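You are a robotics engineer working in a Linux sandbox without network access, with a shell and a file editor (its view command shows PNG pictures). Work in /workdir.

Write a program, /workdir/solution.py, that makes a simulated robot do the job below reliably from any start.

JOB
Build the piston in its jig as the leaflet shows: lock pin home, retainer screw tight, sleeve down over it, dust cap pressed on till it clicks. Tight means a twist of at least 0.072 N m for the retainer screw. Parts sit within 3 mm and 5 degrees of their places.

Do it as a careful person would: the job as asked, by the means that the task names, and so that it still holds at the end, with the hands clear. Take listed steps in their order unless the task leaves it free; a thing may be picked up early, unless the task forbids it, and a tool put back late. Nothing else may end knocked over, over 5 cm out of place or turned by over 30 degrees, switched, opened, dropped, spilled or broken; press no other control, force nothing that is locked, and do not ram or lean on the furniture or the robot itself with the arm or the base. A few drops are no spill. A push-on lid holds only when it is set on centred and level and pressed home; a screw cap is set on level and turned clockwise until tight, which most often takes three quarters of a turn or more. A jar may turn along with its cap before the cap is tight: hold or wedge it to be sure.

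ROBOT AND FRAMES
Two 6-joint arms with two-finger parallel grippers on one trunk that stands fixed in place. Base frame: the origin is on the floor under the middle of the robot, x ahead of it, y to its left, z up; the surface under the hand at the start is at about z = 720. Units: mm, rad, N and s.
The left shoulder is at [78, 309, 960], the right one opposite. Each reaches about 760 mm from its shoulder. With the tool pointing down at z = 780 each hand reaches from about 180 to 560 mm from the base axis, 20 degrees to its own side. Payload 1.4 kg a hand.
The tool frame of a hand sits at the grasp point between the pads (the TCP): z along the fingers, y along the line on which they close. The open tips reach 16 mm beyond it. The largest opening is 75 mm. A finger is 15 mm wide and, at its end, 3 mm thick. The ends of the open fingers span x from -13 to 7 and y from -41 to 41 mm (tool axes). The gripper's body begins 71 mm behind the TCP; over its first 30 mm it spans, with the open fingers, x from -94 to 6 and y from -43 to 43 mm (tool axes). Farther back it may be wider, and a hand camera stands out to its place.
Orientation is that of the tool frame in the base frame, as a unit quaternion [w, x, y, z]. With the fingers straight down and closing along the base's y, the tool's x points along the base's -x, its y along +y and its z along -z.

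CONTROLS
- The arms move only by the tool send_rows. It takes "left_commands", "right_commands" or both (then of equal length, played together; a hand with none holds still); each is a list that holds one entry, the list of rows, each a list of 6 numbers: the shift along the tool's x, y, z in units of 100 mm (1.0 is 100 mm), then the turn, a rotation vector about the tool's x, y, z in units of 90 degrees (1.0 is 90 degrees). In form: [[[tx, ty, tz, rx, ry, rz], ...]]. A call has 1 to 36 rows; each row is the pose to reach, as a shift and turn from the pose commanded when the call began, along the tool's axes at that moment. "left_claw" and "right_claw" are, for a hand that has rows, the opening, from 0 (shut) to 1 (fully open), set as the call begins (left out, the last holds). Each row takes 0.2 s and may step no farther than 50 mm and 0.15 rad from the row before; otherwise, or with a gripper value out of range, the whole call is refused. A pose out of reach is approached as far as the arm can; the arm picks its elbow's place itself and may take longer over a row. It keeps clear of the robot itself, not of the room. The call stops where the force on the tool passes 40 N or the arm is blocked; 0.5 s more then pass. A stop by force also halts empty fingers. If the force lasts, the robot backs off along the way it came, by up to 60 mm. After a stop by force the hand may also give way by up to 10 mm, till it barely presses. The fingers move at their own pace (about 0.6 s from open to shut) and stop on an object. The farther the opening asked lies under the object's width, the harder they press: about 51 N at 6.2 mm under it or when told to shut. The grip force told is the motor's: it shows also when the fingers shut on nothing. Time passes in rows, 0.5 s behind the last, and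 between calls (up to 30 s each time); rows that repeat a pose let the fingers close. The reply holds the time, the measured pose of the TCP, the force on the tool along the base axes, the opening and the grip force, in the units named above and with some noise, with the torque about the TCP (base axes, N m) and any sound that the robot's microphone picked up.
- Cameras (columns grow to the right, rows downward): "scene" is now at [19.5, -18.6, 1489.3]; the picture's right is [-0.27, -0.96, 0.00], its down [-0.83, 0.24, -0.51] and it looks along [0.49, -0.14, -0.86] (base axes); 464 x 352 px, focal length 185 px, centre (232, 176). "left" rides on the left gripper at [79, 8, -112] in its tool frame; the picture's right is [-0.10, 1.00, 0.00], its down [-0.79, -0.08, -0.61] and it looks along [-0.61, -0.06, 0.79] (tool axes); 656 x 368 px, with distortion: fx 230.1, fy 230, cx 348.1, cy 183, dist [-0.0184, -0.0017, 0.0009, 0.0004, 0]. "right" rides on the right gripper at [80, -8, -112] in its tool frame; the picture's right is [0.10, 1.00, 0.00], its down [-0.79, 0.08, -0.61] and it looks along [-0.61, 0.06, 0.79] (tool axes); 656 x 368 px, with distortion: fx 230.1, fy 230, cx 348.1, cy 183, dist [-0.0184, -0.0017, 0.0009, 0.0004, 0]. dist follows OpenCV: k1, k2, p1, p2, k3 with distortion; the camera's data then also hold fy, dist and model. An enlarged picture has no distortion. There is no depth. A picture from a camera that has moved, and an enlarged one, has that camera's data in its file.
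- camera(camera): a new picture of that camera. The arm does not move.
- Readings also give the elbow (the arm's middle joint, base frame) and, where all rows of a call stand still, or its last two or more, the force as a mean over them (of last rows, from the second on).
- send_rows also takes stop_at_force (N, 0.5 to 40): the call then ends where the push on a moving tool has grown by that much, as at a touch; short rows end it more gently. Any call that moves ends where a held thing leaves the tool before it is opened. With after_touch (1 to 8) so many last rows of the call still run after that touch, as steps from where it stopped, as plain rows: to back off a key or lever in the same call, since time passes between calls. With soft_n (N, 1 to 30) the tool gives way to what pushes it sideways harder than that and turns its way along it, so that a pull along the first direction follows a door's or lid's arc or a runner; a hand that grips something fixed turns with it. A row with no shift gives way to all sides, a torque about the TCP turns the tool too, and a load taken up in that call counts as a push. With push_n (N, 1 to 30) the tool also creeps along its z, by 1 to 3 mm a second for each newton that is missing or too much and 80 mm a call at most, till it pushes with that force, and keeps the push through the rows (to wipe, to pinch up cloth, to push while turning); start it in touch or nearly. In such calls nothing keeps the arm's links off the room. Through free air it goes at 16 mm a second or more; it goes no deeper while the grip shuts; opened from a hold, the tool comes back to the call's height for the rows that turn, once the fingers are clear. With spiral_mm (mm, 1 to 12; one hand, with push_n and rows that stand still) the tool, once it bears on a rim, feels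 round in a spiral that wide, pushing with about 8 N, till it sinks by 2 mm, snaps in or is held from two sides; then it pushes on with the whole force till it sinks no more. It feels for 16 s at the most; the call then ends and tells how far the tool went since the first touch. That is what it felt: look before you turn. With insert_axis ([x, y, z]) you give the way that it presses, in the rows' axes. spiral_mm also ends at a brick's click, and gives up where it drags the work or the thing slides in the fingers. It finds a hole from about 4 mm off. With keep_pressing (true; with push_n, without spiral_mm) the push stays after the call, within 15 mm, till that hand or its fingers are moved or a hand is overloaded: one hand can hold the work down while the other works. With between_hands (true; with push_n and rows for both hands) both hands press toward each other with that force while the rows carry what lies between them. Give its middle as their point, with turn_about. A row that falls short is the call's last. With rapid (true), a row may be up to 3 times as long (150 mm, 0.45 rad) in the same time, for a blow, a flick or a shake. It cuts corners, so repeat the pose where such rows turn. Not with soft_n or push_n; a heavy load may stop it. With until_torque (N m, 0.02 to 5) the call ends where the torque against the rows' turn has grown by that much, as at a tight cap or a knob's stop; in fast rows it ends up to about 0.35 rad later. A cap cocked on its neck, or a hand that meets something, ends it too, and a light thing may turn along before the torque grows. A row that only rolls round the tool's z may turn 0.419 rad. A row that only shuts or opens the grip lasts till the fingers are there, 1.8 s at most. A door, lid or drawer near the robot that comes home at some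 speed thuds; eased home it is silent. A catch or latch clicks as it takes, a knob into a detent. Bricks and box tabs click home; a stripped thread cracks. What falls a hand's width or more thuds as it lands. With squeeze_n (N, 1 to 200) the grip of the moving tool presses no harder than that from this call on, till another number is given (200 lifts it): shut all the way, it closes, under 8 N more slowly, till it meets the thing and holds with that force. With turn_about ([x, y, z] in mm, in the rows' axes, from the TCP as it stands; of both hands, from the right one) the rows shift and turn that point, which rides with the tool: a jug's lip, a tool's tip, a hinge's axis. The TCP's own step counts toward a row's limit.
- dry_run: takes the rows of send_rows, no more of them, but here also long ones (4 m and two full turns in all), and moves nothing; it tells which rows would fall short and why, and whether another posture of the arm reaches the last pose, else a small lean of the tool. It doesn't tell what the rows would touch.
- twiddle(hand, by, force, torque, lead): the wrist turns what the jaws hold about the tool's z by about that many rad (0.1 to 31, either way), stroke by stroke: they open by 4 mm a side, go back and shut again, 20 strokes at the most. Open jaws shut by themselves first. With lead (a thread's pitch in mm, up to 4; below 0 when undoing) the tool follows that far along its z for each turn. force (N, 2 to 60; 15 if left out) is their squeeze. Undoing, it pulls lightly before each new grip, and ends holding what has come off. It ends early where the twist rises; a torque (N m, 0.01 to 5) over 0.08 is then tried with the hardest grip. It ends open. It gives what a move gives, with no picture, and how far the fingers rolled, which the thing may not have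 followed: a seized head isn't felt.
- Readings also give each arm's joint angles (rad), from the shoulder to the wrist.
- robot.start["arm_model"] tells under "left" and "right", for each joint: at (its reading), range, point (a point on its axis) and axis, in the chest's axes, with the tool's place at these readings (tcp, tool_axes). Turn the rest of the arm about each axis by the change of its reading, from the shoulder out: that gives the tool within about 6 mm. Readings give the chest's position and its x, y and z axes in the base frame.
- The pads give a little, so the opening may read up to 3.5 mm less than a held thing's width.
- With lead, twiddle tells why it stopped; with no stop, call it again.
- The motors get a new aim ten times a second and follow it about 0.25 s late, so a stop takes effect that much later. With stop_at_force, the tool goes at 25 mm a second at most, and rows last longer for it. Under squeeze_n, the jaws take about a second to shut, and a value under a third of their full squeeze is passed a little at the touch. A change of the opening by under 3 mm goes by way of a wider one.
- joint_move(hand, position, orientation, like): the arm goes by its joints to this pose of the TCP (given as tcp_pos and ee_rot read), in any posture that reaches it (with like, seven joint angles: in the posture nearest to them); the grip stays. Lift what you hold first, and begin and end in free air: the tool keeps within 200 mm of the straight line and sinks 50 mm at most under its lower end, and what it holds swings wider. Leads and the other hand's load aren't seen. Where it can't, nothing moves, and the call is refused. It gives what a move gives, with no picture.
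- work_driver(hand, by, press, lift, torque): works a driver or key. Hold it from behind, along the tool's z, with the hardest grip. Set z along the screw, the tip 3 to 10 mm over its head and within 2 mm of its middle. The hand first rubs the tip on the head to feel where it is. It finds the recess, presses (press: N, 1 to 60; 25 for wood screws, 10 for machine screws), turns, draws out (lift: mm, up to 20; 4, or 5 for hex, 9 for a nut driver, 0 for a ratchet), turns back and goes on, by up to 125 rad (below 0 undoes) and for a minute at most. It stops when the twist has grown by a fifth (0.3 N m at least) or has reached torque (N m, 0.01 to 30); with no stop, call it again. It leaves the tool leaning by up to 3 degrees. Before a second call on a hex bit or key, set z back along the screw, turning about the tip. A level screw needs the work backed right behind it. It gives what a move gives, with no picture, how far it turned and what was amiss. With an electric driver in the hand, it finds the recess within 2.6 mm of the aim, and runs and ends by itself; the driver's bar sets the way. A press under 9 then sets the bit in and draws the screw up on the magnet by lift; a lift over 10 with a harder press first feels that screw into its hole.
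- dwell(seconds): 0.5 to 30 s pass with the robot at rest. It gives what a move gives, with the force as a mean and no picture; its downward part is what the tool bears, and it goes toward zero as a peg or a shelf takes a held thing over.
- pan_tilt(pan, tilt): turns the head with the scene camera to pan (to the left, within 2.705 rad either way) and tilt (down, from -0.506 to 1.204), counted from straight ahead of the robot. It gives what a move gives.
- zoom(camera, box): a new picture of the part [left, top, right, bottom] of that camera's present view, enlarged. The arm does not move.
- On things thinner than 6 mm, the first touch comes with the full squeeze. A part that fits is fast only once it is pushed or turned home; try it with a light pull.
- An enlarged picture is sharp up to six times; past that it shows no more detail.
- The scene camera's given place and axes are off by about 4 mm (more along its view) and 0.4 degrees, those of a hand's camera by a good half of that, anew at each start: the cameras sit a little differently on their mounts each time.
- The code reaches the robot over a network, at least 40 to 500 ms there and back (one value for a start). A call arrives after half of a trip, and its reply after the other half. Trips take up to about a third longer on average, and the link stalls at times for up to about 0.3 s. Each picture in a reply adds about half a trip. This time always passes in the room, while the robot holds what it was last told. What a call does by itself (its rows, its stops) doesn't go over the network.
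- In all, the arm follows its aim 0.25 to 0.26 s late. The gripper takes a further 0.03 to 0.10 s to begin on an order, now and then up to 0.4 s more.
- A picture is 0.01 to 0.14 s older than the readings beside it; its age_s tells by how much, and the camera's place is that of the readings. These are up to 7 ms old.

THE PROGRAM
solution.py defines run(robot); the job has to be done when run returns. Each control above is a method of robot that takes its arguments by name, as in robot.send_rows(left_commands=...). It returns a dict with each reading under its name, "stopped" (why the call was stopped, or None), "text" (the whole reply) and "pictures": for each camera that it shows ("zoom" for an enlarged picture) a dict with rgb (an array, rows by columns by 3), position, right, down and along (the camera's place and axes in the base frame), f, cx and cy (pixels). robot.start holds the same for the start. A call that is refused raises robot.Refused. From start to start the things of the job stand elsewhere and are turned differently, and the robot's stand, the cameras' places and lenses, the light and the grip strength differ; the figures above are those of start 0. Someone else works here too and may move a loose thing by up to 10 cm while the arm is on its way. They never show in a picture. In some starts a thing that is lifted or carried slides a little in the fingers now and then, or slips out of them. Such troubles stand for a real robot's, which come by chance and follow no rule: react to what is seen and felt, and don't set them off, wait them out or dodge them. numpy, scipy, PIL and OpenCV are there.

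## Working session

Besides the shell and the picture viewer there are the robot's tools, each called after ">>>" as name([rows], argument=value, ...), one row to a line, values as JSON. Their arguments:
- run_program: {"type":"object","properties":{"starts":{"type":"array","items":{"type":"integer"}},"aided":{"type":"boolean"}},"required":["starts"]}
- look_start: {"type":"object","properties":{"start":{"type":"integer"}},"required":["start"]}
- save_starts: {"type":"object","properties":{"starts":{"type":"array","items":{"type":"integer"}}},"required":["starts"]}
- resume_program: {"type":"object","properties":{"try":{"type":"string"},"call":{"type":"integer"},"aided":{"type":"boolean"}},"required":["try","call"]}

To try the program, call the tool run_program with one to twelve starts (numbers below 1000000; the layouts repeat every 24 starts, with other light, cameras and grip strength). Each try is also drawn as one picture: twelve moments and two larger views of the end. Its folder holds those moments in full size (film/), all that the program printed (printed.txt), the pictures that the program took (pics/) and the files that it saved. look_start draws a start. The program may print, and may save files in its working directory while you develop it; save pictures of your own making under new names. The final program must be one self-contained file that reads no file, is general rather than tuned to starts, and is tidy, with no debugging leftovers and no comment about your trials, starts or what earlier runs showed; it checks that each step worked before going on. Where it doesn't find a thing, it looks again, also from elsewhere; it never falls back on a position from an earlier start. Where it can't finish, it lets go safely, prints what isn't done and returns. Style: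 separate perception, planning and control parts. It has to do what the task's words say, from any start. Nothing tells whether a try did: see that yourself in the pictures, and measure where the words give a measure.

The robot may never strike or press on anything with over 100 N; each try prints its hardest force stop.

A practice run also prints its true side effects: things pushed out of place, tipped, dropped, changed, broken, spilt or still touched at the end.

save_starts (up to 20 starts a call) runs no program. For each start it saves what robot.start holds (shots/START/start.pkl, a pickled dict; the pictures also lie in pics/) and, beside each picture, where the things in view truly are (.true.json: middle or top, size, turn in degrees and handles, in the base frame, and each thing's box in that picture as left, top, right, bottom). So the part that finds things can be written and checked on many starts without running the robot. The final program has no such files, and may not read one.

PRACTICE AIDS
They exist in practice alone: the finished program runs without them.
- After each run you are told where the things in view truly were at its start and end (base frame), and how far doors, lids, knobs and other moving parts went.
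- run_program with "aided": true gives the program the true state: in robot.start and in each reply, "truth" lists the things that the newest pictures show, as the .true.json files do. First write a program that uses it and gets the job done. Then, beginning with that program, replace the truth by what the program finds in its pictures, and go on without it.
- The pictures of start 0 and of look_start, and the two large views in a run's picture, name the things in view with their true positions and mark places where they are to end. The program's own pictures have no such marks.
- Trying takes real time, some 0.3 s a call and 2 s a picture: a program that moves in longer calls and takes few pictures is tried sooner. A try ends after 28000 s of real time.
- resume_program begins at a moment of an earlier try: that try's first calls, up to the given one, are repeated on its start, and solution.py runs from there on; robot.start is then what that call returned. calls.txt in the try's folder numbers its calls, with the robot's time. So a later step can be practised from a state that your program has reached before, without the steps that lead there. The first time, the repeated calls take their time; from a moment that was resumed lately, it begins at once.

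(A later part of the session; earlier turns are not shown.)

```bash
cd /workdir; cat src/50_arm.py src/23_parts.py
```

```text
# ======================================================================================================
# Control
# ======================================================================================================

OPEN = 75.0


def camera_pose(picture):
    axes = np.transpose([picture[key] for key in ("right", "down", "along")])
    return frame(Rotation.from_matrix(axes).as_matrix(), picture["position"])


class Arm:
    """An arm and its gripper. It keeps track of what was commanded, and allows for the joints' friction and droop."""

    BAND = np.array([0.22, 1.3, 0.7, 0.75, 0.65, 0.7]) * DEG
    RUN_UP = np.array([0.55, 0.7, 0.7, 1.0, 1.0, 1.0]) * DEG
    JITTER = np.array([0.07, 0.13, 0.13, 0.17, 0.17, 0.08]) * DEG
    SHAKE = np.array([0, 0, 0, 1.6, 1.6, 2.0]) * DEG
    STIFFNESS = np.array([80, 80, 80, 5, 5, 5]) * 1e3

    def __init__(self, robot, side):
        start = robot.start
        self.robot, self.side = robot, side
        chest = frame(np.transpose(start["chest axes"]), start["chest position"])
        self.kinematics = Kinematics(start["arm_model"][side], chest)
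        self.lens = {key: start["pictures"][side][key] for key in ("f", "cx", "cy")}
        self.lens["size"] = np.array(start["pictures"][side]["rgb"].shape[1::-1])
        self.droop, self.band, self.play = np.zeros(6), self.BAND.copy(), np.zeros(6)
        self.aim = None
        self.load, self.grip = None, None
        self.clicked = False
        self.reserved = []
        self.other = None
        self.given_mount = inv(self.read(start)) @ camera_pose(start["pictures"][side])
        self.model = ArmModel(self.kinematics, self.given_mount)

    def read(self, reply):
        """Takes in the readings of a reply; gives the tool's pose as read."""
        w, *xyz = reply[self.side + "_ee_rot"]
        T = frame(Rotation.from_quat([*xyz, w]).as_matrix(), reply[self.side + "_tcp_pos"])
        self.q = self.kinematics.nearest(self.kinematics.from_readings(reply[self.side + "_joint angles"]), T)
        self.width = reply[self.side + "_gripper_width"]
        self.force = np.array(reply[self.side + "_force"])
        self.moment = np.array(reply[self.side + "_moment"])
        self.clicked |= any(sound in str(reply.get("heard")) for sound in ("snap", "click"))
        return T

    def read_camera(self, picture):
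        """The camera's place in a picture shows whether the arm has crept since the last readings."""
        self.q = self.kinematics.nearest(self.q, camera_pose(picture) @ inv(self.given_mount))

    @property
    def is_empty(self):
        return self.width < 2

    @property
    def posture(self):
        """The joints' angles behind the play of their gears."""
        return self.q - self.play

    @property
    def tool(self):
        return self.model.tool(self.posture)

    @property
    def camera(self):
        return self.tool @ self.model.mount

    def reach_for(self, T):
        q = self.model.solve(T)
        if (self.kinematics.slack(q) < -0.02).any():
            raise Trouble(f"the {self.side} arm cannot reach there")
        return q

    def jump(self, q):
        """Goes to a posture by the robot's own joint move, which also makes the command known again."""
        T = self.kinematics.pose(q + self.droop)
        x, y, z, w = Rotation.from_matrix(T[:3, :3]).as_quat()
        before = self.q
        self.read(self.robot.joint_move(hand=self.side, position=T[:3, 3].tolist(), orientation=[w, x, y, z],
                                        like=self.kinematics.to_readings(q + self.droop)))
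        self.aim = q + self.droop
        self.play = np.clip(self.play + self.q - before, -self.model.SLACK, self.model.SLACK)

    def send(self, aims, opening=None, **options):
        """Commands the postures, one a row. Raises Trouble if the robot stops the call or the load is lost."""
        rows = [self.aim]
        for aim in aims:
            step = untwist(inv(self.kinematics.pose(rows[-1])) @ self.kinematics.pose(aim))
            rows += list(np.linspace(rows[-1], aim, int(max(norm(step[:3]) / 46, norm(step[3:]) / 0.135)) + 2)[1:])
        if opening is not None:
            options[self.side + "_claw"] = float(np.clip(opening / OPEN, 0, 1))
        for chunk in np.array_split(np.array(rows[1:]), (len(rows) + 34) // 36):
            steps = untwist(inv(self.kinematics.pose(self.aim)) @ self.kinematics.pose(chunk))
            commands = [(steps / np.repeat([100, np.pi / 2], 3)).tolist()]
            reply = self.robot.send_rows(**{self.side + "_commands": commands}, **options)
            q = self.q
            for self.aim in chunk:
                moved = np.clip(q, self.aim - self.droop - self.band, self.aim - self.droop + self.band)
                q, self.play = moved, np.clip(self.play + moved - q, -self.model.SLACK, self.model.SLACK)
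            self.read(reply)
            cut_short = reply["stopped"] or "out of reach" in reply["text"] and "out of reach"
            if cut_short:
                self.start_afresh(reply)
            if self.load and self.is_empty:
                raise Trouble(f"the {self.load} slipped out of the fingers")
            if cut_short:
                raise Stopped(f"the {self.side} arm was stopped: {cut_short}")

    def start_afresh(self, reply):
        """After a stop the robot has changed the commands of both arms; this makes them known again."""
        self.other.read(reply)
        for arm, q in ((self, self.q), (self.other, self.other.q)):
            arm.aim = q
            with contextlib.suppress(self.robot.Refused):
                arm.jump(q)

    def aim_for(self, q, ways):
        """The command under which joints that come along these ways end at q; a way of 0 leaves a joint stuck."""
        return q + self.droop + ways * (self.band + self.model.SLACK) + (ways == 0) * self.play

    def strain(self, q, point, force):
        """By how much the joints give way when a point of the tool presses with that force."""
        return force @ self.kinematics.jacobian(q, point)[:3] / self.STIFFNESS

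    def note_lag(self, goal, ways):
        """Learns droop and friction from where joints that came along these ways through free air have stopped."""
        lag = (goal - self.posture) * (ways != 0)
        lag *= np.where(abs(lag) > 2.5 * self.JITTER, 0.8, 0.45)
        band = np.clip(self.band + 0.4 * ways * lag, 0.5 * self.BAND, 1.8 * self.BAND)
        self.droop, self.band = self.droop + lag - ways * (band - self.band), band
        strain = self.aim - self.q
        self.droop = np.clip(np.clip(self.droop, strain - 1.5 * self.band, strain + 1.5 * self.band), -2.5 * DEG, 2.5 * DEG)
        if abs(strain).max() > 5 * DEG:
            self.droop = np.zeros(6)
            raise Trouble(f"something holds the {self.side} arm up")

    def follow(self, postures, speed=200.0, free=True, press=np.zeros(3), **options):
        """Moves through the postures at about that speed (mm/s), easing in and out; gives the joints' last ways.

        free says that it touches nothing; press is a force that the fingertips keep up on the way.
        """
        path = np.vstack([self.posture, postures])
        legs = np.diff(path, axis=0)
        lengths = norm(legs * LEVERS, axis=1) + 1e-6
        along = np.r_[0, np.cumsum(lengths)]
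        t = np.linspace(0, 1, int(along[-1] / (0.2 * speed) * 1.25) + 4)[1:]
        stations = along[-1] * (t - 0.1 * np.sin(2 * np.pi * t))
        leg = np.minimum(np.searchsorted(along, stations) - 1, len(legs) - 1)
        rows = path[leg] + legs[leg] * ((stations - along[leg]) / lengths[leg])[:, None]
        ways = np.sign(legs) * (abs(legs) * len(legs) > 0.6 * self.JITTER + 0.1 * DEG)
        strain = np.array([self.strain(q, 14 * Z, press) for q in rows]) if press.any() else 0
        self.send(self.aim_for(rows, ways[leg]) + strain, **options)
        if free:
            self.note_lag(path[-1], (abs(legs[-1]) * len(legs) > self.RUN_UP) * ways[-1])
        return ways[-1]

    def line(self, T, speed=60.0, free=True, **options):
        """Moves the tool straight to a pose."""
        start = self.tool
        poses = between(start, T, int(norm(T[:3, 3] - start[:3, 3]) / 15) + 1)[1:]
        self.follow(self.reach_for(poses), speed, free, **options)

    def nudge(self, steps, ways):
        """Sets single joints anew: each backs off and creeps along its way to its goal, while the others stick."""
        ways = ways * (steps != 0)
        goal = self.posture + steps
        back = ways * np.maximum(self.RUN_UP + 2 * self.model.SLACK, ways * steps)
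        aims = [self.aim_for(goal - back, -ways)] * 2 + list(self.aim_for(np.linspace(goal - back, goal, 7), ways))
        self.send(aims)
        self.note_lag(goal, ways)

    def lead_joint(self, point, way):
        """The joint that alone carries a point of the tool most nearly along a way, and its turn for each mm of it."""
        J = self.kinematics.jacobian(self.posture, point)[:3]
        lead = np.argmax(abs(way @ unit(J.T).T) * (norm(J, axis=0) > 120) + [0, 0.05, 0, 0, 0, 0])
        return lead, 1 / (way @ J[:, lead])

    def miss(self, T, point, way, gap, tolerance):
        """How far the tool is from standing a gap before the pose T on the lead joint's arc, and each joint's effect.

        Both count in units of the tolerance, which is a distance and an angle.
        """
        lead, rate = self.lead_joint(point, way)
        now = self.model.tool(self.posture + np.eye(6)[lead] * rate * gap)
        J = self.kinematics.jacobian(self.posture, point)
        miss = np.r_[place(T, point) - place(now, point), rotation_vector(T[:3, :3] @ now[:3, :3].T)]
        weights = np.diag(1 / np.repeat(tolerance, 3))
        weights[:3, :3] -= np.outer(unit(J[:3, lead]), unit(J[:3, lead])) * (1 / tolerance[0] - 0.3)
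        return weights @ miss, weights @ J

    def line_up(self, T, point, way, gap, tolerance, content=1.0, tries=10):
        """Sets the tool so that one joint alone can carry it into the pose T. Gives whether it had to move."""
        for attempt in range(tries):
            miss, J = self.miss(T, point, way, gap, tolerance)
            if max(norm(miss[:3]), norm(miss[3:])) < (1 + 0.06 * attempt if attempt else content):
                return attempt > 0
            if norm(miss[:3]) * tolerance[0] > 5 or norm(miss[3:]) * tolerance[1] > 2 * DEG:
                lead, rate = self.lead_joint(point, way)
                self.line(self.model.tool(self.reach_for(T) - np.eye(6)[lead] * rate * gap))
            else:
                along = way @ unit(self.kinematics.jacobian(self.posture, point)[:3].T).T
                self.nudge(best_steps(J, miss, self.JITTER), np.where(abs(along) > 0.25, np.sign(along), 1))
        return True

    def advance(self, T, point, way, beyond=0.0, free=False):
        """Turns the lead joint alone, until a point of the tool is as far along the way as T has it, or beyond."""
        lead, rate = self.lead_joint(point, way)
        steps = np.eye(6)[lead] * rate * (self.behind(T, point, way) + beyond)
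        goal = self.posture + steps
        self.send(self.aim_for(np.linspace(self.posture, goal, 7), np.sign(steps)))
        if free:
            self.note_lag(goal, np.sign(steps))

    def lean(self, T, point, force, shake=False, rows=5):
        """Goes for the pose T and, where a point of the tool is held up, presses there with that force and no other."""
        goal = self.reach_for(T)
        strain = self.strain(self.posture, point, force)
        ways = np.clip((goal - self.posture + strain) / (0.25 * DEG), -1, 1)
        aim = self.aim_for(goal, ways) + strain
        phases = np.arange(8)[:, None] * np.pi / 2 + [0, 0, 0, 0, 1.6, 0.8]
        self.send([*np.linspace(self.aim, aim, rows + 1)[1:], *(aim + self.SHAKE * np.sin(phases))[:8 * shake], aim])

    def feed(self, T, point, way, limit, stride=9.0, enough=1.0, until_click=False):
        """Works a point of the tool along a way to the pose T. Where it sticks, it is pressed and urged onto the axis."""
        least, level, aside = self.behind(T, point, way), 0, np.zeros(3)
        forces = [0, 1.2, 2, 2, *np.geomspace(3, limit, 2 + round(limit / 5)), limit]
        for _ in range(45):
            if least < enough or level == len(forces) or until_click and self.clicked:
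                break
            force = min(forces[level], limit)
            try:
                self.lean(shift(-way * max(least - (4 if level else stride), -1)) @ T, point, force * way + aside, level > 1)
            except Stopped:
                break
            off = place(T, point) - place(self.tool, point)
            gain = least - way @ off
            if gain > 1.5 or way @ off < enough:
                least, level, aside = way @ off, max(level - (gain > 7), 0), 0.3 * aside
            else:
                level += 1
                aside = aside + 0.3 * (off - way * (way @ off)) * (level > 1)
                aside *= min(1, 0.8 * max(force, 1) / max(norm(aside), 1e-6))

    def twist_felt(self, point, ways):
        """The tool's twist about the upright through a point (N m): the mean of the reading and of what the joints' strain shows."""
        J = self.kinematics.jacobian(self.posture, point)[[0, 1, 2, 5]] / self.STIFFNESS / self.JITTER
        strain = (self.aim - self.q - self.droop - ways * self.band) / self.JITTER
        read = np.cross(self.tool[:3, :3] @ point, self.force)[2] - 1000 * self.moment[2]
        return (np.linalg.lstsq(J.T, strain, rcond=None)[0][3] + read) / 2000

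    def behind(self, T, point, way):
        return way @ (place(T, point) - place(self.tool, point))

    def relax(self, **options):
        """Takes the strain out of the joints where they stand."""
        self.send(np.linspace(self.aim, self.q + self.droop, 4)[1:], **options)

    def set_jaws(self, opening, **options):
        self.send([self.q + self.droop] * 7, opening, **options)

    def open_wide(self):
        if self.width < OPEN - 1:
            self.set_jaws(OPEN)


def best_steps(J, miss, jitter):
    """The turns of at most four joints that are expected to leave the least of a miss."""
    best, least = None, np.inf
    for count in (1, 2, 3, 4):
        for chosen in map(list, itertools.combinations(range(6), count)):
            steps = np.zeros(6)
            steps[chosen] = np.linalg.lstsq(J[:, chosen], miss, rcond=None)[0]
            left = np.sum((miss - J @ steps) ** 2) + np.sum((J * jitter)[:, chosen] ** 2)
            if left < least:
                best, least = steps, left
    return best
PLATES = 11.5


class Kind:
    """What is known beforehand of a thing: its shape, its telling colour and the ways it can lie.

    It is laid out in one of its rests, and a fall may leave it in one of its upsets. A flat thing that has come to lie
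    upside down tips upright when it is let go in the pose toppling.
    """

    def __init__(self, shape, colour, rests=(HERE,), upsets=(), turns=1, least=0.3, flat=False):
        self.shape, self.colour, self.rests, self.upsets, self.turns, self.least = shape, colour, rests, upsets, turns, least
        self.middle = (shape.skin.min(0) + shape.skin.max(0)) / 2
        self.radius = norm(shape.skin - self.middle, axis=1).max()
        on_table = [rest for rest in [*rests, *upsets] if self.lowest(rest) < 2]
        self.stable = on_table[:2 + len(upsets)]
        self.fallen = [*rests, *upsets, *(shift(PLATES * Z) @ rest for rest in on_table)]
        self.toppling = [shift(51.5 * Z) @ spin(Y, 74 * DEG) @ shift(-self.middle)] * flat

    def lowest(self, T):
        return place(T, self.shape.skin)[..., 2].min(-1)

    def lying(self, rest, spot, headings):
        """Poses of the thing in that rest, with its middle over the spot."""
        middle = place(rest, self.middle) * [1, 1, 0]
        return shift([spot[0], spot[1], TABLE]) @ spin(Z, np.asarray(headings, float)) @ shift(-middle) @ rest

    def headings(self, rest):
        """The headings that have to be tried to find it in that rest; turns is its symmetry, 0 for a round thing."""
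        if abs(rest[2, 2]) < 0.99:
            return np.arange(24) * np.pi / 12
        return np.arange(-180, 180, 8 * self.turns) * DEG / self.turns if self.turns else np.zeros(1)


def on_side(height, rise, roll=0.0):
    return shift(height * Z) @ spin(Y, (90 - rise) * DEG) @ spin(Z, roll * DEG)


def upside_down(height):
    return shift(height * Z) @ DOWN


KINDS = {
    "jig": Kind(jig_shape(), "orange", least=0.4),
    "stand": Kind(stand_shape(), "dark", turns=2),
    "driver": Kind(driver_shape(), "yellow", [shift(18 * Z)], turns=2, least=0.2),
    "board": Kind(board_shape(), "white", turns=2),
    "fork": Kind(fork_shape(), "dark", turns=4),
    "rest": Kind(rest_shape(), "dark", turns=2),
    "cap": Kind(cap_shape(), "red", upsets=[upside_down(19)], turns=0, flat=True),
    "sleeve": Kind(sleeve_shape(), "dark", upsets=[on_side(27.8, 2.1), upside_down(52.2)], turns=0, least=0.22),
    "seal": Kind(seal_shape(), "brown", [shift(22 * Z), HERE], [upside_down(6.9)], turns=0, flat=True),
    "retainer": Kind(retainer_shape(), "grey", [shift(21 * Z), HERE], [upside_down(7.8)], turns=0, flat=True),
    "pin": Kind(pin_shape(), "red", [on_side(11.2, -6)], turns=0, least=0.2),
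    "rod": Kind(rod_shape(), "metal", [on_side(23.5, 4.5, 90), on_side(22.8, 15), on_side(23.2, 9, 45),
                                       on_side(23.2, 9, -45)], turns=2, least=0.2),
    "screw": Kind(screw_shape(), "metal", [shift(11.7 * Z)], [on_side(4.35, 10)], turns=0, least=0.15),
}


CORNERS = np.array([[-5.8, 0, 16], [6.6, 0, 16]])


def by_corner(low, tilts=range(-20, 51, 5), depth=6.2):
    """Grasps from above on an upright round thing, with the fingers' lowest corner at the height low."""
    tilts = np.array(tilts) * DEG
    aside = np.maximum(0.5, depth * (1 - abs(tilts) / (45 * DEG))) * np.where(tilts < 0, 1, -1)
    corner = CORNERS[(tilts >= 0).astype(int)]
    return shift(np.outer(aside, X) + low * Z) @ leaning(0, tilts) @ shift(-corner)


def when_upset(name, height, low, headings=(0,), depth=6.2):
    """Grasps from above on a round thing that lies upset, over a height of its own axis and turned from that axis."""
    upset = KINDS[name].upsets[0]
    grasps = np.vstack([spin(Z, heading * DEG) @ by_corner(low, range(-35, 51, 5), depth) for heading in headings])
    return inv(upset) @ shift(place(upset, height * Z) * [1, 1, 0]) @ grasps


def by_pad(height, pad, tilts):
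    """Grasps that put a point of the pads on the thing's axis at that height."""
    return shift(height * Z) @ leaning(0, np.array(tilts) * DEG) @ shift(-np.array(pad, float))


def by_ends(height, away):
    """Grasps with the jaws along the thing's axis and the fingertips so far away from it."""
    return shift(height * Z) @ spin(X, np.array([-90, 90]) * DEG) @ shift([-0.4, 0, -16 - away])


def by_tips(height, facing):
    """Poses of shut fingers whose foremost corner bears on the middle of a thing's end."""
    tilt, roll = grid(np.arange(0, 61, 10) * DEG, np.arange(0, 360, 30) * DEG)
    turned = spin(Y, tilt) @ spin(Z, roll)
    corners = np.array(list(itertools.product((-5.3, 6.1), (-2, 2), [16])))
    weights = np.exp(2 * place(turned, corners)[..., 2])
    return shift(height * Z) @ facing @ turned @ shift(-weights @ corners / weights.sum(1, keepdims=True))


class Hold:
    """One way to hold a part: the tool's poses in the part's frame, turned about its axis; alike ones share a key.

    Across a slim place the jaws may come askew, since they turn the part straight as they shut. Where the fingers
    stand out beyond the part, they have to let go of it early. They may end leeway off their pose, and by so much
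    more as grounded says where they reach down to what the part lies on.
    """

    def __init__(self, width, grasps, turns=range(0, 360, 10), round_part=True, seats=True, leeway=3.0, early=0.0,
                 grounded=0.0):
        self.width, self.seats, self.leeway, self.early, self.grounded = width, seats, leeway, early, grounded
        self.slim = width < 15 and not seats
        index, turns = grid(np.arange(len(grasps)), np.array(turns))
        self.grasps = spin(Z, turns * DEG) @ grasps[index]
        self.alike = index * 360 + (0 if round_part else turns % 180)

    def least_alike(self, cost):
        """For each grasp, the least cost among the grasps that differ from it only by the part's symmetry."""
        least = np.empty_like(cost)
        for key in np.unique(self.alike):
            least[..., self.alike == key] = cost[..., self.alike == key].min(-1, keepdims=True)
        return least


class Part:
    """How a thing is held, and how it goes into its seat on the thing named on.

    tip is the point that goes in first, entry how far before the seat that happens, short how far before the seat
    the fingers let go, tolerance how exactly the tip has to be aimed (mm, degrees), and force how hard it may be pushed.
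    ledge is the height over the seat of what lies under the fingertips, back the place of the end that is pushed,
    and home how near to its seat the part has to come.
    """

    def __init__(self, name, holds, on, seat, tip, entry, short=0.0, tolerance=(0.55, 1.4), force=4.0, squeeze=200,
                 ledge=-99.0, back=None, home=1.2):
        self.name, self.holds, self.on, self.seat = name, holds, on, seat
        self.tip, self.entry, self.short, self.tolerance = tip * Z, entry, short, np.multiply(tolerance, [1, DEG])
        self.force, self.squeeze, self.ledge, self.home = force, squeeze, ledge, home
        self.slack = 2.2 + entry / 40
        self.inward = Z if tip > 0 else -Z
        self.shown = (back or 0.0) * Z
        self.push = back and Hold(0.0, by_tips(back, HERE if tip > 0 else DOWN), range(0, 360, 20))

    def before(self, seat, distance):
        return seat @ shift(-distance * self.inward)

    def let_go_at(self, grip):
        """How far before the seat the fingers have to let go, with the part held like that."""
        return max(self.short, self.ledge + 0.5 - place(inv(grip), CORNERS)[:, 2].min())


ALL_ROUND = range(-180, 180, 10)
SIDEWAYS = [*range(-140, -44, 10), *range(49, 141, 7)]
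ROD_HOLDS = [Hold(47.1, by_pad(3.5, (1, 0, 9), [*range(-130, -39, 10), *range(0, 137, 8)]), round_part=False),
             Hold(12.2, by_pad(-46.4, (0, 0, 4), ALL_ROUND), (90, 270), False, False),
             Hold(39.2, by_pad(-46.4, (0.5, 0, 11), ALL_ROUND), (0, 180), False, False),
             Hold(7.1, by_ends(3.55, 12), round_part=False, seats=False)]
PIN_HOLDS = [Hold(22.5, by_pad(-13.5, (0.5, 0, 10.5), SIDEWAYS)), Hold(23.3, by_ends(-11.65, 5.8), seats=False),
             Hold(10.3, by_pad(16, (0.5, 0, 11.5), SIDEWAYS), seats=False)]
SEAL_HOLDS = [Hold(48.6, by_corner(1.0), leeway=1.7), Hold(48.6, when_upset("seal", 0, 1.5), seats=False, leeway=1.7)]
RETAINER_HOLDS = [Hold(44.2, by_corner(3.9), leeway=1.3), Hold(44.2, when_upset("retainer", 0, 1.5), seats=False, leeway=1.7)]
SCREW_HOLDS = [Hold(8.8, by_corner(-4.5), leeway=1.8, early=1.5),
               Hold(8.8, when_upset("screw", 1.8, 1.0, (0, 180), 8.3), leeway=1.4, early=3.0, grounded=3.0),
               Hold(4.9, when_upset("screw", -6.8, 0.7, (0, 180)), seats=False, leeway=1.4, grounded=3.0),
               Hold(15.3, when_upset("screw", -3.7, 0.7, (90, 270)), seats=False, leeway=1.4, grounded=3.0)]
SLEEVE_HOLDS = [Hold(59.2, by_corner(38.0)), Hold(56.6, when_upset("sleeve", 27, 18.0, (0, 180)), seats=False)]
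CAP_HOLDS = [Hold(21.8, by_corner(9.0), leeway=2.0), Hold(59.8, when_upset("cap", 0, 7.0), seats=False)]
TURNING = by_corner(0.0, range(5, 56, 5), 5.0)
PARTS = {part.name: part for part in (
    Part("rod", ROD_HOLDS, "jig", shift(80 * Z), -66.0, 66.0, short=8.0, tolerance=(0.8, 0.9), force=8, ledge=2.0),
    Part("pin", PIN_HOLDS, "jig", shift([-30.84, 0, 33.5]) @ ALONG_X, 57.0, 57.0, short=22.0, tolerance=(0.65, 1.4),
         force=6, back=-23.3),
    Part("seal", SEAL_HOLDS, "rod", shift(7.0 * Z), 0.0, 4.9, squeeze=25),
    Part("retainer", RETAINER_HOLDS, "seal", shift(2.35 * Z), 0.0, 4.55, squeeze=25, ledge=4.55),
    Part("screw", SCREW_HOLDS, "retainer", shift(7.8 * Z), -11.4, 11.4, short=6.0, tolerance=(0.7, 2.0), squeeze=25,
         ledge=0.0),
    Part("sleeve", SLEEVE_HOLDS, "seal", shift(-29.3 * Z), 0.0, 36.4, tolerance=(0.55, 1.0), force=20),
    Part("cap", CAP_HOLDS, "sleeve", shift(47.4 * Z), 0.0, 4.8, short=1.0,
         tolerance=(0.65, 1.5), back=19.0, home=2.5),
)}


class Bench:
    """Where the things are believed to be."""

    def __init__(self):
        self.poses = {}
        self.mounted = ["jig"]
        self.shapes = {name: kind.shape for name, kind in KINDS.items()}

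    def add(self, name, shape, T):
        self.shapes[name], self.poses[name] = shape, T

    def middle(self, name):
        return place(self.poses[name], KINDS[name].middle)

    def seat(self, part):
        return (self.poses[part.on] if part.on in self.mounted else self.seat(PARTS[part.on])) @ part.seat

    def misfit(self, part):
        """How far a part lies before its seat, how far beside the seat's axis, and how much it leans."""
        if part.name not in self.poses:
            return np.full(3, np.inf)
        T = inv(self.seat(part)) @ self.poses[part.name]
        return np.array([-T[:3, 3] @ part.inward, norm(T[:2, 3]), angle_between(T[:3, 2], Z)])

    def has_entered(self, part):
        return (self.misfit(part) < [part.entry - 1, 4.5, 8 * DEG]).all()

    def is_home(self, part):
        return (abs(self.misfit(part)) < [part.home, 4.0, 4 * DEG]).all()

    def mount(self, part):
        """Notes that a part sits level in its seat."""
        seat = self.seat(part)
        T = inv(seat) @ self.poses[part.name]
        self.poses[part.name] = seat @ shift(T[:3, 3] * [1, 1, 0]) @ spin(Z, bearing(T[:3, 0]))
        self.mounted.append(part.name)

    def shift_stack(self, way):
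        for name, T in self.poses.items():
            if name in PARTS and norm((T - self.poses["jig"])[:2, 3]) < 12:
                self.poses[name] = shift(way) @ T

    def things(self, but=()):
        return [(self.shapes[name], T) for name, T in self.poses.items() if name not in but]

    def prisms(self, but=()):
        return [prism.moved(T) for shape, T in self.things(but) for prism in shape.prisms]

    def gaps(self, name, T):
        """How far a thing at T is from the table, and how far from the nearest other thing."""
        points = place(T, np.vstack([self.shapes[name].skin, self.shapes[name].spots]))
        return points[:, 2].min() - TABLE, min(prism.distance(points).min() for prism in self.prisms([name]))

    def turn_board(self):
        """The board looks alike from both ends; what stands on its pedestals tells them apart."""
        for name, x in PEDESTALS.items():
            if name in self.poses and "board" in self.poses:
                if norm(place(inv(self.poses["board"]), self.poses[name][:3, 3]) - [-x, 0, 22]) < 8:
                    self.poses["board"] = self.poses["board"] @ spin(Z, np.pi)
```

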